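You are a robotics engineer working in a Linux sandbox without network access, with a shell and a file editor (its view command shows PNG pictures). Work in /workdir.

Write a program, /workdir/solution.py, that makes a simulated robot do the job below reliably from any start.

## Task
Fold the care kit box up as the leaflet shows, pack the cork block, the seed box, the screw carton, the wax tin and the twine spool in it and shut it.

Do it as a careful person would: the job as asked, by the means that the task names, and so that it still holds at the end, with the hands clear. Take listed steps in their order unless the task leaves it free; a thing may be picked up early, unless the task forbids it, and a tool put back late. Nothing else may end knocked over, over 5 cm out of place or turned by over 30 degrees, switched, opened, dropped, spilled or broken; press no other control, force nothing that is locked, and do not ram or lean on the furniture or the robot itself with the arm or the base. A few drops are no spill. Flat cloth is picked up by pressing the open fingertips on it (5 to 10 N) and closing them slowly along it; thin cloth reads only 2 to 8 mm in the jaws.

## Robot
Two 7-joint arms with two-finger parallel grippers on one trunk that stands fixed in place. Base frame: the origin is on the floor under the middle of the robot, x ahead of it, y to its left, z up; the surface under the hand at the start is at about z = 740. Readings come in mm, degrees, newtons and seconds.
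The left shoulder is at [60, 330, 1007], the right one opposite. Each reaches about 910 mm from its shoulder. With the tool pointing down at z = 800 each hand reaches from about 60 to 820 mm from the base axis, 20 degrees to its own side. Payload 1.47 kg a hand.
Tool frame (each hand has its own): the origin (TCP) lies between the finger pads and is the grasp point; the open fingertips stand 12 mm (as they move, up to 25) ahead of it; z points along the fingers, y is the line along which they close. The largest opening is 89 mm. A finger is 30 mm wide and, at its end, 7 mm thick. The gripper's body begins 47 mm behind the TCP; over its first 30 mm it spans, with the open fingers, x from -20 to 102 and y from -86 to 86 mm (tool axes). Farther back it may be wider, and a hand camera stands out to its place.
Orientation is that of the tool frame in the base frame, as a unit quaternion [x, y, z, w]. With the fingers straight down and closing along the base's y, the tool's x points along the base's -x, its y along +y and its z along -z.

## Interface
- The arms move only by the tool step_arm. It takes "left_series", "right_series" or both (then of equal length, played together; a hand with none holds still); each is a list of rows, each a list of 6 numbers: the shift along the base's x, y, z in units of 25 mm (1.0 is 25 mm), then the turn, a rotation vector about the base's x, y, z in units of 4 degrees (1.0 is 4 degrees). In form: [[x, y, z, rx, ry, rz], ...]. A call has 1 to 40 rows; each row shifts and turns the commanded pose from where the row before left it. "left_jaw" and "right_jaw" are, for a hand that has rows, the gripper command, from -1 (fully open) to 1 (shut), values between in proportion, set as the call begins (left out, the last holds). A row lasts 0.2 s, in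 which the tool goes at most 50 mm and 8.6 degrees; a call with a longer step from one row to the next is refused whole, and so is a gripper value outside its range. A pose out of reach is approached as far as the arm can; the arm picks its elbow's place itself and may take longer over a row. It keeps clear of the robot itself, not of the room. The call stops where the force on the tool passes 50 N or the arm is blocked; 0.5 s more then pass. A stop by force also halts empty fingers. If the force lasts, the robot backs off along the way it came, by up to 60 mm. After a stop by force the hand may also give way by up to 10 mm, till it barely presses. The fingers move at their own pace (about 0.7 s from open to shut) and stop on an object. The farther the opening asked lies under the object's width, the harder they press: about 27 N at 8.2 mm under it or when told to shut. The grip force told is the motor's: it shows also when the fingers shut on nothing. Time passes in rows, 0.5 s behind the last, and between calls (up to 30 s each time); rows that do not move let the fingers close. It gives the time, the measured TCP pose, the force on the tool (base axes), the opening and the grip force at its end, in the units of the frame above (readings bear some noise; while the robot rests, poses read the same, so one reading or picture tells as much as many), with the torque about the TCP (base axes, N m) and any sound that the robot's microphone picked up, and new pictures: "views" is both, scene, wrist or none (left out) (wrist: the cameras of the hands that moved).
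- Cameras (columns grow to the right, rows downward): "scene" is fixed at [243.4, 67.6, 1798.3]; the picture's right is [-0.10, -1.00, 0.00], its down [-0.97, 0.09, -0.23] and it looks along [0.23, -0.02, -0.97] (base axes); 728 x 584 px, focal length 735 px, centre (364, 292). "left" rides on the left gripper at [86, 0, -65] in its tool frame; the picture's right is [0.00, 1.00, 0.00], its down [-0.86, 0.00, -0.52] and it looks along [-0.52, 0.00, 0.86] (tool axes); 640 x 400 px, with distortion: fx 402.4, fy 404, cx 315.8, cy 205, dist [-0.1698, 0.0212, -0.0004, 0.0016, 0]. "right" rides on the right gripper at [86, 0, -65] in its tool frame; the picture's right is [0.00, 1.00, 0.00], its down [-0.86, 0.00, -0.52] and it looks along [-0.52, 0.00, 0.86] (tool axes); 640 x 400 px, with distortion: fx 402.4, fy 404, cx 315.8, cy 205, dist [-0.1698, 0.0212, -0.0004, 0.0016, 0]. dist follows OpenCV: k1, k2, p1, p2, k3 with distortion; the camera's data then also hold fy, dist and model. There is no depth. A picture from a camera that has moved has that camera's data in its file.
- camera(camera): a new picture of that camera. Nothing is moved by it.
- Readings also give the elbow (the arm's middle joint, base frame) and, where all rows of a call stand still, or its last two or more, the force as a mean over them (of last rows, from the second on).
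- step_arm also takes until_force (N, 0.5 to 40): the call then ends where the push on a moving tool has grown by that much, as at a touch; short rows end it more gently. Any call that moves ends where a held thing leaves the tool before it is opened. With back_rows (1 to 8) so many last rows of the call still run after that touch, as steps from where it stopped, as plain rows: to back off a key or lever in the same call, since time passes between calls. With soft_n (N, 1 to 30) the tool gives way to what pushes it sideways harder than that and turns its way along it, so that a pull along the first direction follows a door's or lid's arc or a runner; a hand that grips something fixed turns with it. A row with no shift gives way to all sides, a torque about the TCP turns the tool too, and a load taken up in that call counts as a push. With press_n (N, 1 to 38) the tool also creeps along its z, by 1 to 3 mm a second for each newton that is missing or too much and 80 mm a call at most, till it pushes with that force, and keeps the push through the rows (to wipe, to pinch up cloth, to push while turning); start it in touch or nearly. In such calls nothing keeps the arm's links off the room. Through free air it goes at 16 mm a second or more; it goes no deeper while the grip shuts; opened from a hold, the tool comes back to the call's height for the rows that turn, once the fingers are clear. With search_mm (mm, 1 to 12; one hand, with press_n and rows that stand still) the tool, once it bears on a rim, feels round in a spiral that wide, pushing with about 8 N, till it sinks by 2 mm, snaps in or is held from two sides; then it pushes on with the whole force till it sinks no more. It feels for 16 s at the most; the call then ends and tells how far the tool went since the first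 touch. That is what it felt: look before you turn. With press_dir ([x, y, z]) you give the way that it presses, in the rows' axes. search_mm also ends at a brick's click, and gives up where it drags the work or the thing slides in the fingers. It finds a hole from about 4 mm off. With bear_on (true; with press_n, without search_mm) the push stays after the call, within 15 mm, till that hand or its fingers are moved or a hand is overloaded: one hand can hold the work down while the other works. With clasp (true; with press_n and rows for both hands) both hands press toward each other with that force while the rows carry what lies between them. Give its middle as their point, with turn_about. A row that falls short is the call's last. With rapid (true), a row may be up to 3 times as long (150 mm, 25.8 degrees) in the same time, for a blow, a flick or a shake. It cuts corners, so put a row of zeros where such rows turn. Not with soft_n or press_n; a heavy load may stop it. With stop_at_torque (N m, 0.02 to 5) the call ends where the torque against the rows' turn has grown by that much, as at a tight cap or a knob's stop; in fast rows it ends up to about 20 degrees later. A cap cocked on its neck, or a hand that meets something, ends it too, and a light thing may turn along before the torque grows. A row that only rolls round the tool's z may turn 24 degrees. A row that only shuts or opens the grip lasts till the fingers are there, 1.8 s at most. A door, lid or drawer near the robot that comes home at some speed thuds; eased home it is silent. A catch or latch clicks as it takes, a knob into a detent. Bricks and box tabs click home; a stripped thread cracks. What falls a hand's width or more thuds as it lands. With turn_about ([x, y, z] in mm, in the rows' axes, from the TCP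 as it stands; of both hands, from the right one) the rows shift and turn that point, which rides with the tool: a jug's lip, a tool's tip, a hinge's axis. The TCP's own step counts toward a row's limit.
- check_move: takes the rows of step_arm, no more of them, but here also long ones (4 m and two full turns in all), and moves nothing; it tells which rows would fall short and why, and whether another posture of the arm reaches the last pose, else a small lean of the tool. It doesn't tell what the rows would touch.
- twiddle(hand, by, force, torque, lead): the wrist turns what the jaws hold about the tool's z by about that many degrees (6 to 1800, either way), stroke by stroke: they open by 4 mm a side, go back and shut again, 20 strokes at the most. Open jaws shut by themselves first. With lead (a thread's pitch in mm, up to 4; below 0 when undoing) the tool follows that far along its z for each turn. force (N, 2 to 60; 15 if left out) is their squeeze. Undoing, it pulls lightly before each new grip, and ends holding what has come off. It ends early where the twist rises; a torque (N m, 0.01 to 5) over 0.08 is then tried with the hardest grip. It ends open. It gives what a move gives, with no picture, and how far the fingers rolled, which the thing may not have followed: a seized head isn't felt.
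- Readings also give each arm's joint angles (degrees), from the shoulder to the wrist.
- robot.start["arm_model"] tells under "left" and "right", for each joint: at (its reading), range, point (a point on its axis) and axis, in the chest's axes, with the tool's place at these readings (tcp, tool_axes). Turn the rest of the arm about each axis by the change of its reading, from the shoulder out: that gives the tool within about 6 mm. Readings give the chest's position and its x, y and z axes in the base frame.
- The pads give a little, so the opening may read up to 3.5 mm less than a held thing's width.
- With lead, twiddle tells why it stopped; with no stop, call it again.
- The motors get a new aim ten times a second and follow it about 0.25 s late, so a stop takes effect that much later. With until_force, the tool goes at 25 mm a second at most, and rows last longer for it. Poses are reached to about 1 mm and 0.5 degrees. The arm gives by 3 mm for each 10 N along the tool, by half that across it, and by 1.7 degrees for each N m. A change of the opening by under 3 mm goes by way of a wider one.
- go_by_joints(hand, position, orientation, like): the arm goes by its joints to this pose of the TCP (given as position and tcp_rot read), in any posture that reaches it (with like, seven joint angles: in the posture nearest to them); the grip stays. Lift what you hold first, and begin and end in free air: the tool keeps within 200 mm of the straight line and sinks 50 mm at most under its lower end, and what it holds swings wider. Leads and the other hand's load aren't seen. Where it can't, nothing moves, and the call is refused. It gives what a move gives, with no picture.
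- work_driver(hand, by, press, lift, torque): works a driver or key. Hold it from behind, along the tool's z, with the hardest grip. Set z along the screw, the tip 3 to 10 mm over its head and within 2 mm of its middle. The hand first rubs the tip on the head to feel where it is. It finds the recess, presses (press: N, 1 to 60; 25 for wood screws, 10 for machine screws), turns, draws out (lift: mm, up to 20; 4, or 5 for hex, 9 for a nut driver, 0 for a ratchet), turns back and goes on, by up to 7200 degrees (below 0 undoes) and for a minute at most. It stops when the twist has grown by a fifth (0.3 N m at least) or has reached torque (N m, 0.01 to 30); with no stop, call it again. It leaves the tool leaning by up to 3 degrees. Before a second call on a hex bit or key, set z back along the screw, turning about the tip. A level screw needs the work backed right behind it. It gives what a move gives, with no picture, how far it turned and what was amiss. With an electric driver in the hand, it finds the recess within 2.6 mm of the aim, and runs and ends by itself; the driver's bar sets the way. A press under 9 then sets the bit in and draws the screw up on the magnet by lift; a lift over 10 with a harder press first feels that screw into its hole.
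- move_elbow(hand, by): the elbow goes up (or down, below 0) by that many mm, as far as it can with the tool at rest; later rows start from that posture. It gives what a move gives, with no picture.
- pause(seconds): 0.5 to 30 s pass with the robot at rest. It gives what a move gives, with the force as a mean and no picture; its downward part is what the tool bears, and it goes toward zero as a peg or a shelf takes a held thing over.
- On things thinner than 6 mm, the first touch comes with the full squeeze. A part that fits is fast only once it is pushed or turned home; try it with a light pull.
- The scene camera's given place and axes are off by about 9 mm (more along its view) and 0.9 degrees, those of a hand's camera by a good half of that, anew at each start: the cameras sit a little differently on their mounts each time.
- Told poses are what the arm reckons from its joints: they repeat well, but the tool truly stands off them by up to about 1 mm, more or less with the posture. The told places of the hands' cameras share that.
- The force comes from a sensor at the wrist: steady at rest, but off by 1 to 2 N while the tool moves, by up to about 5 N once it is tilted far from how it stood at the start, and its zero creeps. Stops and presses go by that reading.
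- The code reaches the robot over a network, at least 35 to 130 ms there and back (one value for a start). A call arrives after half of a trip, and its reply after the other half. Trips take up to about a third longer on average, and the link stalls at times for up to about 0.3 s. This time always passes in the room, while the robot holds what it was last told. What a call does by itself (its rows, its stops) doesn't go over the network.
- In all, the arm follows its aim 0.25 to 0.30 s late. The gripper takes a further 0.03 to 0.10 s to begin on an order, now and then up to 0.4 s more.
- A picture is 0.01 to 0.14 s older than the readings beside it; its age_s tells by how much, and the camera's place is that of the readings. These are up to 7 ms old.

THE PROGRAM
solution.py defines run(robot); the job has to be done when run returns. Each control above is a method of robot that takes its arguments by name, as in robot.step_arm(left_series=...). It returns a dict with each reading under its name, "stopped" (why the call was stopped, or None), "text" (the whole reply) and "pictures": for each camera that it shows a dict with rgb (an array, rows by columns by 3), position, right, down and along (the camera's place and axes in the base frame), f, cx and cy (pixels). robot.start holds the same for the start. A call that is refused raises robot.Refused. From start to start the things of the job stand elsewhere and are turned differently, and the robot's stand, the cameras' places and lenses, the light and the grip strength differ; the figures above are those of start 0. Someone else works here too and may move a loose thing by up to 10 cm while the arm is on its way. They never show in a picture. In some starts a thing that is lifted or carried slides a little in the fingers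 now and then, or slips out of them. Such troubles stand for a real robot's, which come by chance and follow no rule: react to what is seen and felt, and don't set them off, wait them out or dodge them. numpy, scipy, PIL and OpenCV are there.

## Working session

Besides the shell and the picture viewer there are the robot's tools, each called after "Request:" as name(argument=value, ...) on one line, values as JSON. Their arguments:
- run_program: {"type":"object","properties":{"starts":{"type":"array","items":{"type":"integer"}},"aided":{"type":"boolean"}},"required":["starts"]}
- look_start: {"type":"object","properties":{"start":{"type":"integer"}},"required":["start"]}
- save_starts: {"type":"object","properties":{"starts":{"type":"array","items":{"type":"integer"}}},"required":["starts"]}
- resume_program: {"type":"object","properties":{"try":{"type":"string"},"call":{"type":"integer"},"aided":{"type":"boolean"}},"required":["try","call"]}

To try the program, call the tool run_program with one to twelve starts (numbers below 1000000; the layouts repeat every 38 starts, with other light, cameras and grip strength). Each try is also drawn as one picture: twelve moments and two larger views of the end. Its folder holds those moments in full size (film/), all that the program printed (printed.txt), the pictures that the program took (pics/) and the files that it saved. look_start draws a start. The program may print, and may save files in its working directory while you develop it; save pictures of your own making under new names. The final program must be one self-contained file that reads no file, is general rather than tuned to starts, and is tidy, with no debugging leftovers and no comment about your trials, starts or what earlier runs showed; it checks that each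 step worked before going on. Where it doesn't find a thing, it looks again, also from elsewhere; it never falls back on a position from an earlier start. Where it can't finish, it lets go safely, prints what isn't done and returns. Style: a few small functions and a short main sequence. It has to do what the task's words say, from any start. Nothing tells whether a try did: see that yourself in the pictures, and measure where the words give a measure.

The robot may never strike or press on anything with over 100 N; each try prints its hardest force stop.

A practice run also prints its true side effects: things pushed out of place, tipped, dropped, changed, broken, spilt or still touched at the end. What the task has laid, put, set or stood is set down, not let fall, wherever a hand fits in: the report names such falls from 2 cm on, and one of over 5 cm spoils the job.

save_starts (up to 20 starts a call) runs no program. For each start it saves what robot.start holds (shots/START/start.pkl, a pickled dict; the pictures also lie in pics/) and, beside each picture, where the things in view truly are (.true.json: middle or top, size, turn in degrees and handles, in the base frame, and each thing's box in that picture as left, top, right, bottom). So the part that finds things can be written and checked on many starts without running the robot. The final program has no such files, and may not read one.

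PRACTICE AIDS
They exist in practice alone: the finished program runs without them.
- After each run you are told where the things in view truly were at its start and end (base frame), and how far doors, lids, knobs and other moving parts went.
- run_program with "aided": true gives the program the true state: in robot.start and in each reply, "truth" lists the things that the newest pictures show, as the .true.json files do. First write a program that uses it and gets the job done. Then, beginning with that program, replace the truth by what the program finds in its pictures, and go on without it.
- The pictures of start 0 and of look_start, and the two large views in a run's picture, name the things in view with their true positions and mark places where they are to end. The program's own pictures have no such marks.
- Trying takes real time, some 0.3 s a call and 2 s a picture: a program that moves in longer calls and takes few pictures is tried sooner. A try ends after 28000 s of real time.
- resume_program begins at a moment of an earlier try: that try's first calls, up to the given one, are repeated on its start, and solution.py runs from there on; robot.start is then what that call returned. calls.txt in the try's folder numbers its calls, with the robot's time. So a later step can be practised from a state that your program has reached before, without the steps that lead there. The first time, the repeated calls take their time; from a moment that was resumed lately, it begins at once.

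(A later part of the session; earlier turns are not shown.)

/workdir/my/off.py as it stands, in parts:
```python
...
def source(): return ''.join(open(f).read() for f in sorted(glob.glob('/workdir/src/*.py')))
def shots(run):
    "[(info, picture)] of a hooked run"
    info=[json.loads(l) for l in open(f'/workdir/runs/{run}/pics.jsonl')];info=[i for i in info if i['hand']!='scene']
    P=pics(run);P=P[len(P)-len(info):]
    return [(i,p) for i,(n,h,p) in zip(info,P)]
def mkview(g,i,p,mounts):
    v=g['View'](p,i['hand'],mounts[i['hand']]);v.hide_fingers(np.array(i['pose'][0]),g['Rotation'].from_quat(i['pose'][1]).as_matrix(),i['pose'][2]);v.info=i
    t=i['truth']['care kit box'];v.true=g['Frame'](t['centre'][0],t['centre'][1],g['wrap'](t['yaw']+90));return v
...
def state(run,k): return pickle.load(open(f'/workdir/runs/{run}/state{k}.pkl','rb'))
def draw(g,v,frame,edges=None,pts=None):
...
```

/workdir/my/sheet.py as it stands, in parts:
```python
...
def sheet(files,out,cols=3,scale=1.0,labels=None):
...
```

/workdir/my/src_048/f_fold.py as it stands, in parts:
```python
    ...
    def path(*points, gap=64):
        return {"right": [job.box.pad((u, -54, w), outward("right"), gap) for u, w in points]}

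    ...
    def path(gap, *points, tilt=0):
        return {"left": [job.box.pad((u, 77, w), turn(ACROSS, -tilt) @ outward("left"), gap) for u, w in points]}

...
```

```bash
cd /workdir; cat runs/048_start7/log.txt | cut -c1-170 | awk '/==== step 2/{f=1} f' | grep -v "^$" | head -330
```

```text
==== step 2 folding the sides after call 36 t 58.1 01:56:21
37 t60 fold_sides L [-0.  44.7 65.9] F[-0.1 -0.  -0.3] g0.0 R [   0.8 -134.9  146.7] F[ 0.2 -0.4  0. ] g0.0
38 t61 hold<fold_sides L [-0.1 44.7 65.9] F[ 0.  -0.3  0.1] g0.0
39 t62 hold<fold_sides L [ 0.2 45.3  8. ] F[-0.1  0.1 -0.3] g0.0
40 t65 press<bear_on<hold L [-0.2 45.4  2.2] F[-6.8  8.1 37.2] g0.0
41 t67 locate<fold_sides R [  -0.  -135.8  145.2] F[ 0.2 -0.2 -0.5] g0.0
42 look<locate<fold_sides PIC right box 470.0 -190.0 -1.0 
   recognise True err [-1.3 -0.2  0.5] agree 1.00 was off [-1.6 -0.3  0.4]
43 t69 pry_up<fold_panel<fold_sides R [  -0.2 -165.     4.7] F[-0.3 -0.1 -0.6] g0.0
44 t70 pry_up<fold_panel<fold_sides R [   0.7 -162.9   -0.3] F[-0.9 -0.   2.3] g0.0
45 t74 press<pry_up<fold_panel R [   0.7 -146.7   30.8] F[ -0.6 -10.7   3.7] g0.0
46 t76 fold_panel<fold_sides R [   1.  -125.5   42.7] F[-0.9 -5.7  6.6] g0.0
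47 t77 fold_panel<fold_sides R [  -0.5 -162.1    1. ] F[-0.1  0.3 -0.1] g0.0
48 t86 fold_panel<fold_sides R [  0.2 -90.7  21.3] F[-2.5 -8.8  5.6] g0.0
49 t88 fold_panel<fold_sides R [  -0.6 -138.2   64. ] F[-0.5 -0.  -0.7] g0.0
50 t89 locate<fold_sides R [   0.  -134.8  146.1] F[ 0.4 -0.2 -0.5] g0.0
51 look<locate<fold_sides PIC right box 470.0 -190.0 -1.0 rs=83 rbe=-8
   recognise True err [-1.1 -0.7  0.5] agree 0.95 was off [-1.3 -0.2  0.5]
52 t92 fold_sides L [ -6.1 137.5 120.4] F[0.1 0.  0.2] g0.0 R [  0.5 -45.5  64.8] F[-0.1 -0.3  0.3] g0.0
53 t93 hold<fold_sides R [  0.6 -44.5  66.5] F[-0.3  0.2  0. ] g0.0
54 t95 hold<fold_sides R [ -1.  -45.    9.8] F[-0.1  0.4  0.3] g0.0
55 t98 press<bear_on<hold R [ -2.2 -43.6   2.1] F[-8.4 -7.7 37.4] g0.0
56 t99 locate<fold_sides L [ -0.7 134.6 145.6] F[-0.1 -0.2  0. ] g0.0
57 look<locate<fold_sides PIC left box 469.0 -189.0 -1.0 rs=83 rfe=-8 rbe=-8
   recognise True err [-1.  -0.9  0.4] agree 0.85 was off [-0.1 -1.7  0.5]
58 t102 pry_up<fold_panel<fold_sides L [  0.6 165.5   5.6] F[ 0.2 -0.2 -0.1] g0.0
59 t103 pry_up<fold_panel<fold_sides L [  0.8 163.7  -0.5] F[0.5 1.2 2.4] g0.0
60 t107 press<pry_up<fold_panel L [  0.7 149.4  29.2] F[-3.9 12.5  5.4] g0.0
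61 t109 fold_panel<fold_sides L [  1.7 125.9  39.1] F[2.1 3.3 0.9] g0.0
62 t110 fold_panel<fold_sides L [ -1.1 161.5   3.4] F[-0.1 -0.   0.1] g0.0
63 t118 fold_panel<fold_sides L [ 1.5 90.1 22.1] F[-2.3  8.7  5. ] g0.0
64 t121 fold_panel<fold_sides L [ -1.5 138.8  63.9] F[ 0.1 -0.5 -0.3] g0.0
65 t122 locate<fold_sides L [ -0.3 134.9 145.8] F[ 0.1 -0.1 -0.1] g0.0
66 look<locate<fold_sides PIC left box 470.0 -189.0 -1.0 rs=83 rfe=-8 rbe=-8 ls=83 lfe=-9
   recognise True err [-0.4 -0.7  0.3] agree 0.77 was off [-2.  -0.9  0.4]
==== step 3 folding the ears after call 66 t 122.2 01:58:29
67 t124 sweep_ear<fold_ears L [-104.7  140.8   11.4] F[-0.   0.1  0. ] g0.0
68 t131 sweep_ear<fold_ears L [-46.8  68.4  10.8] F[ 0.  -0.7  0. ] g0.0
69 t133 sweep_ear<fold_ears L [-91.8  73.1  65.5] F[ 0.2 -0.2 -0.1] g0.0
70 t135 sweep_ear<fold_ears L [105.9 141.   11.5] F[ 0.1 -0.1  0.2] g0.0
71 t141 sweep_ear<fold_ears L [46.4 67.6 11. ] F[ 0.5 -0.1  0. ] g0.0
72 t143 sweep_ear<fold_ears L [91.8 73.9 66.4] F[-0.1 -0.1  0.2] g0.0
73 t145 locate<fold_ears L [  0.1 134.8 146. ] F[ 0.  -0.2 -0.4] g0.0
74 look<locate<fold_ears PIC left box 471.0 -189.0 -1.0 rs=83 rfe=-8 rbe=-8 lfe=81 lbe=83 ls=80
   recognise True err [-0.6  0.1  0.3] agree 0.90 was off [-1.4 -0.7  0.3]
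75 t147 fold_ears L [48.2 71.2 64.8] F[ 0.  -0.2 -0.4] g0.0 R [  -8.5 -134.7  128.3] F[-0.4 -0.2 -0.2] g0.0
76 t148 hold<fold_ears L [48.6 71.7 67.1] F[-0.1  0.3  0.1] g0.0
77 t150 hold<fold_ears L [47.1 72.7  8. ] F[0. 0. 0.] g0.0
78 t152 press<bear_on<hold L [45.6 74.   2. ] F[-0.1  1.9 37.4] g0.0
79 t154 locate<fold_ears R [   0.8 -135.6  144.9] F[-0.1 -0.6  0. ] g0.0
80 look<locate<fold_ears PIC right box 470.0 -188.0 -1.0 lbe=83 ls=80 lfe=81 rs=83 rbe=-8
   recognise True err [-1.  -0.9  0.3] agree 0.84 was off [ 0.4 -0.9  0.3]
81 t156 sweep_ear<fold_ears R [-105.  -140.7   11. ] F[-0.1 -0.2  0.4] g0.0
82 t162 sweep_ear<fold_ears R [-46.4 -68.4  10.8] F[-0.4  0.5  0.4] g0.0
83 t164 sweep_ear<fold_ears R [-91.7 -73.2  66. ] F[-0.1  0.3  0.2] g0.0
84 t167 sweep_ear<fold_ears R [ 104.7 -140.8   10.4] F[ 0.3 -0.4  0.1] g0.0
85 t173 sweep_ear<fold_ears R [ 46.9 -68.9  11.3] F[0.3 0.1 0. ] g0.0
86 t175 sweep_ear<fold_ears R [ 92.1 -73.   66.9] F[-0.2  0.1  0.2] g0.0
87 t177 locate<fold_ears R [  -0.4 -135.6  145. ] F[-0.1 -0.2  0.2] g0.0
88 look<locate<fold_ears PIC right box 470.0 -189.0 -1.0 lbe=83 ls=80 lfe=81 rs=80 rbe=83
   recognise True err [-1.5 -0.   0.3] agree 0.93 was off [-1.   0.1  0.3]
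==== step 4 folding and locking the front wall after call 88 t 176.9 02:00:05
89 t180 crease_front_wall<fold_front_wall R [-183.6  -24.7   95.8] F[ 0.2 -0.5  0.2] g0.0
90 t181 pry_up<crease_front_wall<fold_front_wall R [-184.3  -24.7    4.6] F[-0.2 -0.7 -0.4] g0.0
91 t183 pry_up<crease_front_wall<fold_front_wall R [-183.4  -24.7   -1. ] F[ 0.1 -0.3 -0.3] g0.0
92 t187 press<pry_up<crease_front_wall R [-165.4  -25.9   42.6] F[-6.  -1.7  0.6] g0.0
93 t191 crease_front_wall<fold_front_wall R [-87.2 -24.2  35.3] F[-1.3  0.2  2.3] g0.0
94 t193 crease_front_wall<fold_front_wall R [-140.5  -40.5   89.5] F[-0.1  0.1 -0.1] g0.0
95 t196 locate<crease_front_wall<fold_front_wall R [-120.1 -130.   145.6] F[-0.3 -0.2  0.3] g0.0
96 look<locate<crease_front_wall PIC right box 471.0 -189.0 -1.0 lbe=83 ls=80 lfe=81 rbe=83 rfe=84 fw=3
   recognise True err [-3.9  4.  -0.3] agree 0.55 was off [-2.5 -0.   0.3]
   TRUTH USED
97 t199 locate<raise_front_wall<fold_front_wall R [  59.4 -130.2  146.8] F[ 0.1 -0.4 -0.2] g0.0
98 look<locate<raise_front_wall PIC right box 471.0 -189.0 -1.0 lbe=83 ls=80 lfe=81 rbe=83 fw=3 rs=80
   recognise True err [-0.5 -0.4  0.8] agree 1.00 was off [0. 0. 0.]
99 t202 raise_front_wall<fold_front_wall R [-101.1  -54.3    1.7] F[-0.1 -0.3  0.3] g88.4
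100 t204 raise_front_wall<fold_front_wall R [-92.8 -54.2  -1.3] F[-0.9 -1.4  1.9] g63.6
101 t208 press<raise_front_wall<fold_front_wall R [-68.9 -55.9  24.9] F[-8.3 -4.3  2.6] g65.6
102 t209 raise_front_wall<fold_front_wall R [-41.6 -52.9  21.9] F[-4.  -0.5  2.1] g64.4
103 t211 raise_front_wall<fold_front_wall R [-43.7 -53.5   0.7] F[-3.3 -0.8  6.1] g65.6
104 t212 press<bear_on<raise_front_wall R [-41.2 -53.1  -4.5] F[-1.8 -1.5 20.4] g67.2
105 t214 locate<lock_front_wall<fold_front_wall L [ 48.  136.7 117.2] F[0.1 0.1 0.6] g0.0
106 look<locate<lock_front_wall PIC left box 473.0 -190.0 0.0 rfe=94 fw=84 iw=6 wt=66 rs=82 rbe=83 lbe=83 ls=81 lfe=95
   recognise True err [ 0.2 -2.4  1.5] agree 0.87 was off [-2.5  0.6 -0.2]
107 t216 lock_front_wall<fold_front_wall L [-58.3 100.2 100. ] F[-0.1  0.1 -0.1] g46.0
108 t218 lock_front_wall<fold_front_wall L [-60.4  76.6  73.2] F[0.4 0.1 0. ] g46.0
109 t222 lock_front_wall<fold_front_wall L [-57.3  77.   10.3] F[1.3 0.3 4.7] g47.2
110 t223 lock_front_wall<fold_front_wall L [-58.5  77.    0.7] F[ 1.8 -0.1  4.5] g48.0
111 t225 lock_front_wall<fold_front_wall L [-66.   77.    1.6] F[1.9 0.3 5.4] g47.6
112 t226 lock_front_wall<fold_front_wall L [-62.7  77.1   6.1] F[3.2 0.7 8.1] g26.0
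113 t228 lock_front_wall<fold_front_wall L [-64.2  77.2   6.1] F[ 5.3  2.2 10.7] g22.4
114 t229 lock_front_wall<fold_front_wall L [-69.6  77.1   5.8] F[ 3.9  2.8 12.7] g11.2
115 t231 lock_front_wall<fold_front_wall L [-70.1  77.1   5.5] F[ 3.9  3.4 14.3] g11.6
116 t232 lock_front_wall<fold_front_wall L [-71.   77.1   5.2] F[ 3.5  3.7 14.4] g9.6
117 t236 grip<lock_front_wall<fold_front_wall L [-71.1  77.4   4.7] F[ 0.2 -0.1  0. ] g30.4 !! heard: click, click
118 t237 rise<lock_front_wall<fold_front_wall L [-76.2  76.6  57.3] F[ 0.1  0.4 -0.3] g30.4
119 t238 lock_front_wall<fold_front_wall R [-58.1 -55.7   1.1] F[0.4 0.1 0.1] g72.4 !! stopped in row 3 (right hand): the held thing left the tool; the commanded pose is 
120 t240 lock_front_wall<fold_front_wall R [-53.3 -53.1  67.4] F[-0.2 -0.5  0. ] g63.6
==== step 5 folding the lid's wings and flap after call 120 t 240.0 02:02:33
121 t242 fold_lid_edges R [  -0.4 -135.2  146.6] F[ 0.3 -0.  -0.2] g63.6
122 t244 locate<fold_lid_edges L [ 61.  150.4 146.2] F[ 0.3  0.3 -0.1] g30.4
123 look<locate<fold_lid_edges PIC left box 470.0 -192.0 1.0 rs=89 lbe=83 ls=89 rbe=83 rfe=90 wt=82 iw=97 lfe=90
   recognise False err [ 3.1 -0.5  0.5] agree 0.10 was off [ 3.1 -0.5  0.5]
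   TRUTH USED
124 t246 grip_front_wall<fold_lid_edges L [-71.1  69.9  66.3] F[-0.1 -0.1  0.2] g35.2
125 t248 grip_front_wall<fold_lid_edges L [-71.6  69.7  20.1] F[-0.1  0.1  0.1] g35.2
126 t250 grip<grip_front_wall<fold_lid_edges L [-71.5  69.5  20.2] F[0.1 0.2 0. ] g9.6
127 t252 slide_tray<fold_lid_edges L [-139.8   76.3   20.3] F[ 0.2  0.1 -0.1] g9.6
128 t254 grip<slide_tray<fold_lid_edges L [-71.1  69.8  20.3] F[ 0.2  0.3 -0.3] g34.4
129 t255 rise<slide_tray<fold_lid_edges L [-71.3  70.   66. ] F[ 0.5  0.  -0.2] g34.4
130 t258 fold_wing<fold_lid_edges L [150.5  60.8  65.5] F[ 0.3  0.2 -0.3] g34.4 R [ 190.  -149.9  144.9] F[-0.4 -0.6  0.3] g63.6
131 t259 hold<fold_wing<fold_lid_edges L [149.4  58.5  66.4] F[ 0.3 -0.1  0. ] g0.0
132 t260 hold<fold_wing<fold_lid_edges L [149.9  59.7   9.1] F[ 0.7  0.2 -0.1] g0.0
133 t263 press<bear_on<hold L [150.4  61.    2.2] F[-11.5  10.2  38.7] g0.0
134 t265 locate<fold_wing<fold_lid_edges R [ 190.3 -150.8  145.1] F[ 0.  -0.5  0. ] g63.6
135 look<locate<fold_wing PIC right box 401.0 -188.0 0.0 llw=1 lbe=83 ls=89 rbe=83 rs=89
   recognise False err [-1.  0.  0.] agree 0.29 was off [-1.  0.  0.]
   TRUTH USED
136 t267 pry_up<fold_panel<fold_wing R [ 197.8 -151.2    5. ] F[-0.2 -0.2 -0.2] g0.0
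137 t268 pry_up<fold_panel<fold_wing R [ 199.1 -151.1    0. ] F[-0.2 -0.1  1. ] g0.0
138 t272 press<pry_up<fold_panel R [ 199.  -134.6   26.4] F[ -3.  -11.8   5.4] g0.0
139 t274 fold_panel<fold_wing<fold_lid_edges R [ 199.1 -109.5   32.6] F[-0.1  0.   0.2] g0.0
140 t275 fold_panel<fold_wing<fold_lid_edges R [ 197.5 -151.1    4.2] F[ 0.1 -0.2  0.7] g0.0
141 t283 fold_panel<fold_wing<fold_lid_edges R [198.9 -88.9  15.3] F[ 0.1 -2.4  1.7] g0.0
142 t286 fold_panel<fold_wing<fold_lid_edges R [ 197.1 -131.1   63.8] F[-0.2  0.4 -0.1] g0.0
143 t287 locate<fold_wing<fold_lid_edges R [ 150.3 -149.9  146.4] F[-0.2 -0.6  0.3] g0.0
144 look<locate<fold_wing PIC right box 402.0 -189.0 0.0 llw=1 lbe=83 ls=89 rbe=83 rlw=88 rs=89
   recognise False err [-1.  1.  0.] agree 0.37 was off [-1.  1.  0.]
   TRUTH USED
145 t291 fold_lid_edges R [309.9 -30.   65.7] F[-0.2  0.   0.1] g0.0
146 t292 pry_up<fold_panel<fold_lid_edges R [310.4 -30.1   6.1] F[-0.1 -0.3  0.3] g0.0
147 t293 pry_up<fold_panel<fold_lid_edges R [309.2 -29.8  -0.1] F[-1.3 -0.1  2.8] g0.0
148 t297 press<pry_up<fold_panel R [277.2 -32.3  25.2] F[ 5.1 -1.7  1.5] g0.0
149 t299 fold_panel<fold_lid_edges R [261.  -31.6  29.9] F[ 4.1 -0.6 -0.2] g0.0
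150 t301 fold_panel<fold_lid_edges R [308.3 -28.4   4.2] F[ 0.1 -0.2  0.1] g0.0
151 t304 fold_panel<fold_lid_edges R [267.7 -29.5  26.2] F[ 2.8  0.  -0.5] g0.0
152 t306 fold_panel<fold_lid_edges R [291.4 -30.3  67.3] F[-0.1 -0.1 -0.2] g0.0
153 t311 fold_wing<fold_lid_edges L [185.5 155.6 118.2] F[ 0.1 -0.1  0.1] g0.0 R [150.2 -60.4  65.6] F[-0.2 -0.5  0. ] g0.0
154 t312 hold<fold_wing<fold_lid_edges R [150.4 -60.   66.6] F[ 0.1 -0.3 -0.1] g0.0
155 t313 hold<fold_wing<fold_lid_edges R [149.4 -60.7   7.6] F[ 0.1 -0.5  0. ] g0.0
156 t316 press<bear_on<hold R [147.9 -59.2   1.9] F[-9.9 -6.  39.1] g0.0
157 t317 locate<fold_wing<fold_lid_edges L [190.8 149.9 146. ] F[-0.2  0.1 -0.4] g0.0
158 look<locate<fold_wing PIC left box 396.0 -181.0 -2.0 rlw=88 rbe=83 lf=48 lbe=83 rs=89 llw=1 ls=89
   recognise False err [ 6.3 -7.8  2. ] agree 0.08 was off [ 6.3 -7.8  2. ]
   TRUTH USED
159 t320 pry_up<fold_panel<fold_wing L [198.1 152.    4.5] F[0.1 0.1 0.2] g0.0
160 t321 pry_up<fold_panel<fold_wing L [198.3 150.6  -0.1] F[-0.5  1.   2.8] g0.0
161 t325 press<pry_up<fold_panel L [201.6 132.6  26. ] F[-1.9 11.   5.6] g0.0
162 t326 fold_panel<fold_wing<fold_lid_edges L [201.1 112.3  33.9] F[2.9 4.  2.9] g0.0
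163 t328 fold_panel<fold_wing<fold_lid_edges L [195.5 147.3   2.4] F[-0.6  0.3  0.4] g0.0
164 t336 fold_panel<fold_wing<fold_lid_edges L [198.5  88.4  15.5] F[-0.   3.3  2. ] g0.0
165 t338 fold_panel<fold_wing<fold_lid_edges L [196.8 131.4  64.4] F[ 0.2  0.4 -0.1] g0.0
166 t340 locate<fold_wing<fold_lid_edges L [149.3 149.7 145.6] F[ 0.3 -0.4 -0.6] g0.0
167 look<locate<fold_wing PIC left box 398.0 -180.0 -3.0 rlw=88 rbe=83 lf=48 lbe=83 rs=89 llw=87 ls=89
   recognise False err [-1.9 -1.1  1. ] agree 0.00 was off [-1.9 -1.1  1. ]
   TRUTH USED
==== step 6 raising the back wall after call 167 t 339.7 02:05:53
168 t341 rise<raise_back_wall R [148.  -58.3  44.8] F[-0.1 -0.5 -0.3] g0.0
169 t343 locate<raise_back_wall R [  60.1 -150.5  145.6] F[-0.2 -0.4 -0.8] g0.0
170 look<locate<raise_back_wall PIC right box 397.0 -180.0 -3.0 rbe=83 llw=87 rs=89 lbe=83 rlw=88 rfe=90 ls=89
   recognise False err [1.  0.1 0. ] agree 0.00 was off [1.  0.1 0. ]
   TRUTH USED
171 t345 grip_front_wall<raise_back_wall L [-70.6  71.   66.2] F[ 0.2  0.  -0.3] g34.8
172 t347 grip_front_wall<raise_back_wall L [-71.8  68.7  21. ] F[-0.   0.2  0.2] g34.8
173 t349 grip<grip_front_wall<raise_back_wall L [-71.8  68.7  21.1] F[-0.   0.2  0. ] g9.6
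174 t351 lift_lid_by_flap<raise_back_wall R [265.2 -50.3  65.2] F[-0.3 -0.6 -0.5] g60.0
175 t352 lift_lid_by_flap<raise_back_wall R [266.4 -50.6  12.7] F[-0.1  0.2  0.2] g60.0
176 t353 lift_lid_by_flap<raise_back_wall R [259.6 -49.8  13.5] F[ 2.5 -0.5  1.4] g20.8
177 t355 lift_lid_by_flap<raise_back_wall R [255.6 -48.6  13.9] F[ 0.1 -0.3  6.4] g2.8
178 t360 lift_lid_by_flap<raise_back_wall R [249.  -48.5  12.2] F[-0.4  1.2  5.8] g3.2
179 t367 lift_lid_by_flap<raise_back_wall R [173.1 -49.9 158.1] F[1.5 0.1 0. ] g2.8
180 t369 lift_lid_by_flap<raise_back_wall R [239.3 -48.3  92. ] F[-2.3  0.5 -0.8] g2.8
181 t371 grip<lift_lid_by_flap<raise_back_wall R [240.  -49.3  92. ] F[-0.3 -0.1  0.3] g44.8
182 t372 lift_lid_by_flap<raise_back_wall R [237.6 -48.9 137.6] F[-0.2 -0.3 -0.4] g44.8
183 t376 push_back_wall_up<raise_back_wall R [291.4 -39.9  39.2] F[-0.2 -0.1 -0.3] g0.0
184 t384 push_back_wall_up<raise_back_wall R [ 45.6 -40.1 135.2] F[1.7 0.2 0.7] g0.0
185 t387 push_back_wall_up<raise_back_wall R [263.6 -39.3 169.4] F[-0.2  0.1 -0.1] g0.0
186 t390 raise_back_wall R [ 120.3 -230.2  170.3] F[0.1 0.1 0.2] g0.0
187 t392 slide_tray<raise_back_wall L [-1.5 45.  20.8] F[-0.2  0.5 -0.2] g9.6
188 t394 grip<slide_tray<raise_back_wall L [-72.1  69.1  20.9] F[-0.2  0.4 -0.1] g34.4
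189 t395 rise<slide_tray<raise_back_wall L [-72.2  68.9  65.1] F[-0.8 -0.5 -0.3] g34.4
190 t396 locate<raise_back_wall R [  60.3 -201.4  146. ] F[ 0.5 -0.9  0.1] g0.0
191 look<locate<raise_back_wall PIC right box 469.0 -203.0 0.0 lfe=90 wt=85 iw=94 fw=89 ls=89 rlw=88 rfe=90 lbe=84 rs=89
   recognise False err [ 1. -1.  0.] agree 0.05 was off [ 1. -1.  0.]
   TRUTH USED
==== step 7 packing the goods after call 191 t 396.2 02:07:52
192 t398 pack_goods R [  10.2 -275.8  180.4] F[ 0.1 -0.4 -0.3] g0.0
193 t400 rise<look_for<pack L [-71.2  67.9 145.9] F[-0.3  0.2 -0.5] g34.4
194 t407 look_for<pack<pack_goods L [-39.7 352.4 231.4] F[0.2 0.  0.2] g88.8
195 look<look_for<pack PIC left box 469.0 -203.0 0.0 rlw=88 rs=89 rbe=84 rfe=90 wt=85 l=8 lf=67
   spot cork block True err [ 6.5 -1.   1. ] floor 1.35 true [515.0, 141.0, 763.0] 0
   TRUTH USED
   spot seed box True err [ 0. -1.  1.] floor 12.0 true [537.0, 42.0, 762.0] 0
   spot screw carton True err [ 0. -1.  1.] floor 12.0 true [445.0, 69.0, 765.0] 0
   spot wax tin True err [8.5 3.5 0. ] floor 1.35 true [585.0, 215.0, 763.0] 0
   TRUTH USED
   spot twine spool True err [2. 2. 0.] floor 1.35 true [493.0, 241.0, 767.0] 0
196 t409 rise<pack<pack_goods L [-39.6 352.6 231.3] F[-0.2  0.3 -0.1] g88.8
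197 t411 pick<pack<pack_goods L [ 46.9 345.1 146.4] F[-0.2  0.3  0.1] g88.8
198 t412 pick<pack<pack_goods L [ 44.8 343.3  99.4] F[-0.6  0.5  0.2] g88.8
199 look<pick<pack PIC left box 469.0 -203.0 0.0 rlw=88 rs=89 ls=89 llw=87 rbe=84 rfe=90
   spot cork block True err [ 4.  -1.5  1. ] floor 1.35 true [515.0, 141.0, 763.0] 0
200 t413 pick<pack<pack_goods L [ 50.5 342.7  58.5] F[-0.1 -0.2  0.1] g52.0
201 t416 pick<pack<pack_goods L [ 50.4 342.4  10.2] F[-0.7  0.   1.3] g52.0 !! stopped in row 12 (left hand): the force on the tool changed by as much as was asked; the c
202 t418 grip<pick<pack L [ 51.2 342.7  12.4] F[-0.8  1.7  4.1] g34.0
203 t419 pick<pack<pack_goods L [ 49.3 342.3  55.4] F[-0.5  0.  -0.4] g34.0
204 t422 put<pack<pack_goods L [-20.3 189.6  58.7] F[-0.7 -0.1  0.1] g34.0
205 t423 put<pack<pack_goods L [-19.5 190.3  57.7] F[-0.2  0.1  0. ] g34.0
206 t424 put<pack<pack_goods L [-22.2  56.9  57.5] F[-0.6  0.8 -0.4] g34.0
207 t428 put<pack<pack_goods L [-22.6  57.1   3.8] F[ 0.2  0.3 -0.1] g34.0 !! stopped in row 15 (left hand): the force on the tool changed by as much as was asked; the co
208 t430 grip<put<pack L [-22.6  57.2   3.8] F[-0.2  0.4 -0.1] g40.8
209 t431 rise<put<pack L [-22.3  57.2  64.7] F[ 0.1  0.1 -0.5] g40.8
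210 t433 rise<pack<pack_goods L [-22.   57.4 147.6] F[-0.5  0.1 -0.1] g40.8
211 t435 pick<pack<pack_goods L [ 68.1 244.5 145.3] F[-0.2  0.4 -0.5] g88.8
212 t436 pick<pack<pack_goods L [ 67.4 242.8 100.2] F[0.  0.1 0.2] g88.8
213 look<pick<pack PIC left box 469.0 -203.0 0.0 llw=87 ls=89 lbe=84 lfe=90 rlw=88 rs=89 l=8
   spot seed box True err [-1.  -0.5  1. ] floor 12.0 true [537.0, 41.0, 762.0] 0
214 t437 pick<pack<pack_goods L [ 67.3 244.   58.2] F[0.1 0.3 0.2] g54.0
215 t439 pick<pack<pack_goods L [ 67.5 243.1  13.8] F[-0.3  0.2  0. ] g54.0
216 t441 grip<pick<pack L [ 67.4 243.4  13.9] F[-0.5  0.3 -0.1] g35.2
217 t442 pick<pack<pack_goods L [ 67.4 244.2  58.6] F[-0.3  0.2 -0.4] g35.2
218 t444 put<pack<pack_goods L [-20.1 190.1  57.1] F[-0.2  0.5 -0.4] g35.2
219 t445 put<pack<pack_goods L [-19.7 189.1  58.5] F[-0.1  0.1 -0.3] g35.2
220 t448 put<pack<pack_goods L [-22.2 -54.9  57.2] F[-0.5  0.1 -0.4] g35.2
221 t452 put<pack<pack_goods L [-21.7 -56.4   5.9] F[0.  0.3 0.9] g35.2 !! stopped in row 15 (left hand): the force on the tool changed by as much as was asked; the comma
222 t454 grip<put<pack L [-21.9 -56.4   5.9] F[-0.5  0.2  0. ] g43.2
223 t455 rise<put<pack L [-21.5 -56.1  66.2] F[-0.3  0.4 -0.1] g43.2
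224 t456 rise<pack<pack_goods L [-22.4 -56.5 145.6] F[-0.3  0.   0.6] g43.2
225 t459 pick<pack<pack_goods L [-24.9 271.2 147.1] F[ 0.   0.1 -0.1] g88.4
226 t460 pick<pack<pack_goods L [-23.3 270.9 100. ] F[-0.1  0.2  0.1] g88.4
227 look<pick<pack PIC left box 469.0 -204.0 0.0 ls=89 lfe=90 lbe=84 llw=87 rlw=88 rs=89 rbe=84
   spot screw carton True err [-0.5 -0.5  0. ] floor 12.0 true [445.0, 69.0, 765.0] 0
228 t461 pick<pack<pack_goods L [-25.1 271.   57. ] F[ 0.  -0.2  0.1] g50.4
229 t464 pick<pack<pack_goods L [-23.3 272.2  14. ] F[-0.1  0.  -0.3] g50.4
230 t466 grip<pick<pack L [-23.2 272.2  14.2] F[-0.2  0.2 -0.1] g32.0
231 t467 pick<pack<pack_goods L [-25.1 271.1  58.1] F[-0.3  0.2 -0.7] g32.0
232 t469 put<pack<pack_goods L [-19.2 191.3  57.8] F[-0.3  0.2 -0.5] g32.0
233 t470 put<pack<pack_goods L [-20.3 190.2  57.7] F[-0.1  0.5 -0.2] g32.0
234 t473 put<pack<pack_goods L [-23.9   1.1  58.3] F[ 0.   0.1 -0.4] g32.0
235 t476 put<pack<pack_goods L [-24.3   0.7   5.4] F[-0.1  0.3  0.5] g32.0 !! stopped in row 15 (left hand): the force on the tool changed by as much as was asked; the co
236 t478 grip<put<pack L [-24.3   0.7   5.4] F[0.  0.3 0. ] g38.8
237 t479 rise<put<pack L [-23.7   1.1  66.1] F[-0.2  0.3  0.3] g38.8
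238 t481 rise<pack<pack_goods L [-24.2   0.1 145.6] F[ 0.   0.6 -0.2] g38.8
239 t484 pick<pack<pack_goods L [115.9 417.7 146.3] F[-0.3 -0.1  0. ] g88.4
240 t485 pick<pack<pack_goods L [116.6 418.1 100.5] F[-0.1  0.6  0.1] g88.4
241 look<pick<pack PIC left box 470.0 -204.0 0.0 rlw=88 rs=89 rbe=84 rfe=90 llw=87 wt=85
   spot wax tin True err [-0.5  0.   0. ] floor 12.0 true [585.0, 215.0, 763.0] 0
242 t487 pick<pack<pack_goods L [115.9 417.9  57.5] F[-0.2  0.3  0.2] g63.6
243 t489 pick<pack<pack_goods L [115.3 418.1  14. ] F[ 0.1  0.2 -0.3] g63.6
244 t491 grip<pick<pack L [115.5 417.9  14. ] F[-0.2  0.2 -0.3] g45.2
245 t492 pick<pack<pack_goods L [115.  418.5  58.3] F[ 0.1  0.1 -1. ] g45.2
246 t495 put<pack<pack_goods L [-20.2 189.2  58.2] F[-0.3  0.3 -0.4] g45.2
247 t497 put<pack<pack_goods L [-20.  190.   58.5] F[-0.5  0.4 -0.6] g45.2
248 t499 put<pack<pack_goods L [ 38.4 -12.3  57.8] F[-0.6  0.3 -0.8] g45.2
249 t503 put<pack<pack_goods L [ 38.4 -11.6   5.8] F[-0.4  0.3  0.1] g45.2 !! stopped in row 15 (left hand): the force on the tool changed by as much as was asked; the co
250 t505 grip<put<pack L [ 38.4 -11.6   5.8] F[-0.2  0.  -0.4] g52.8
251 t506 rise<put<pack L [ 38.4 -11.9  66. ] F[-0.4  0.2  0.2] g52.8
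252 t507 rise<pack<pack_goods L [ 38.5 -11.  144.6] F[-0.1 -0.4 -1.2] g52.8
253 t510 pick<pack<pack_goods L [ 25.9 445.  146.9] F[-0.1  0.3 -0.3] g88.8
254 t511 pick<pack<pack_goods L [ 26.  445.7 100.7] F[-0.6  0.5 -0.1] g88.8
255 look<pick<pack PIC left box 470.0 -204.0 0.0 rlw=88 rs=89 rbe=84 rfe=90 wt=85 l=8
   spot twine spool True err [-1.5 -1.   0. ] floor 12.0 true [493.0, 241.0, 767.0] 0
256 t513 pick<pack<pack_goods L [ 22.9 443.2  57.6] F[-0.3  0.1  0.2] g55.6
257 t515 pick<pack<pack_goods L [ 22.2 442.6  14.2] F[-0.2  0.3 -0.1] g55.6
258 t517 grip<pick<pack L [ 22.5 442.4  14.2] F[-0.1  0.  -0.1] g37.2
259 t518 pick<pack<pack_goods L [ 22.3 444.   58.1] F[ 0.   0.3 -0.6] g37.2
260 t521 put<pack<pack_goods L [-18.7 190.3  58.2] F[ 0.1  0.6 -0.5] g37.2
261 t523 put<pack<pack_goods L [-20.4 189.1  58.3] F[-0.3  0.2 -0.4] g37.2
262 t525 put<pack<pack_goods L [40.4 55.3 58.5] F[-0.4  0.2 -0.4] g37.2
263 t528 put<pack<pack_goods L [40.3 54.7  5.4] F[-0.2  0.3  0.1] g37.2 !! stopped in row 15 (left hand): the force on the tool changed by as much as was asked; the comma
264 t530 grip<put<pack L [40.3 54.7  5.5] F[-0.2  0.3  0. ] g45.2
265 t531 rise<put<pack L [39.8 55.5 65.3] F[-0.4  0.4 -0.4] g45.2
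==== step 8 shutting the lid after call 265 t 531.2 02:11:20
266 t534 locate<shut_lid L [  6.5 175.1 139.5] F[0.1 0.3 0.3] g45.2 !! left hand out of reach, approached as far as the arm can: row 12 (row 12: joint 7 at its end (1 is 
267 look<locate<shut_lid PIC left box 470.0 -204.0 0.0 ls=89 llw=87 lbe=84 lfe=90 wt=85 iw=94 fw=89
   recognise False err [-1.  1.  0.] agree 0.11 was off [-1.  1.  0.]
   TRUTH USED
268 t536 brace_front_wall<shut_lid L [  3.8 175.9 137.3] F[-0.2  0.3 -0.4] g88.8 !! left hand out of reach, approached as far as the arm can: row 1 (row 1: joint 7 at its
269 t539 brace_front_wall<shut_lid L [-85.2  -1.   11.8] F[-0.7 -0.3  0.1] g88.8
270 t545 swing_lid_over<shut_lid R [239.9  -1.1  85.4] F[0.1 0.1 0.1] g0.0
271 t552 swing_lid_over<shut_lid R [34.6  0.5 63.9] F[0.7 0.3 1.4] g0.0
272 t554 tuck_flap<shut_lid L [-95.5   0.1  48.1] F[-0.4  0.1 -0.2] g88.8
273 t556 tuck_flap<shut_lid L [-76.4   0.   37.3] F[-2.2  0.2 -0.6] g88.8
274 t558 tuck_flap<shut_lid L [-76.2  -0.1  34.2] F[-2.9  1.1 -0.8] g88.8 R [34.4  0.2 59.6] F[1.8 0.7 5.8] g0.0
275 t560 tuck_flap<shut_lid R [32.8 -0.2 51. ] F[3.  0.2 6.4] g0.0
276 t562 tuck_flap<shut_lid L [-104.4    0.9   39. ] F[-0.7  0.2  0. ] g88.8
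277 t563 press_lid_home<shut_lid R [31.6 -0.  45.7] F[1.9 0.8 4.1] g0.0
278 t565 press_lid_home<shut_lid R [30.6 -0.3 44.5] F[0.  1.  1.7] g0.0 !! stopped in row 7 (right hand): the force on the tool changed by as much as was asked; the comma
279 t574 press_lid_home<shut_lid L [-103.7    0.8   38.4] F[-0.3 -0.2  0.2] g88.8 R [30.7 -0.4 44.6] F[ 0.1  0.2 -0.1] g0.0
280 t575 press_lid_home<shut_lid R [31.1  0.2 49.4] F[-0.3  0.2 -0.6] g0.0
281 t576 rise<press_lid_home<shut_lid L [-103.7    1.2  146. ] F[-0.6 -0.1 -0.3] g88.8 R [ 31.    0.1 145.9] F[-0.1  0.  -0.1] g0.0
282 t580 shut_lid L [-10.3 173.5 145. ] F[ 0.   0.3 -0.1] g88.8 R [  -0.1 -190.5  146.2] F[ 0.2  0.5 -0.4] g0.0 !! left hand out of reach, approached as far as the arm ca
283 t581 locate<shut_lid R [   0.6 -189.2  146.6] F[ 0.   0.  -0.3] g0.0
284 look<locate<shut_lid PIC right box 470.0 -204.0 0.0 ls=89 llw=88 rs=89 rlw=88 lfe=90 lbe=90 rbe=90 rfe=90 l=93
   recognise False err [0. 0. 0.] agree 0.00 was off [0. 0. 0.]
   TRUTH USED
285 t582 locate<shut_lid L [-10.8 174.4 145. ] F[-0.5 -0.4 -0.2] g88.8 !! left hand out of reach, approached as far as the arm can: row 2 (row 2: joint 7 at its end (1 is
286 look<locate<shut_lid PIC left box 470.0 -204.0 0.0 ls=89 llw=88 rs=89 rlw=88 lfe=90 lbe=90 rbe=90 rfe=90 l=93
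   recognise False err [0. 0. 0.] agree 0.00 was off [0. 0. 0.]
   TRUTH USED
```

```bash
cd /workdir; cat > /tmp/t1.py <<'E'
import sys; sys.path.insert(0,'/workdir/my')
from off import *; from sheet import sheet
g={}; exec(source(),g)
run='048_start7'
st=state(run,5); ims=[];lab=[]
for i,p in shots(run):
    if i['n']>=120 and ('locate' in i['where']):
        v=mkview(g,i,p,st['mounts'])
        ims.append(draw(g,v,v.true)); lab.append('%d %s %s'%(i['n'],i['hand'],i['where']))
sheet(ims[:9],'/workdir/my/a.png',3,0.9,lab)
print(len(ims))
E
python3 /tmp/t1.py
```

```text
10
```

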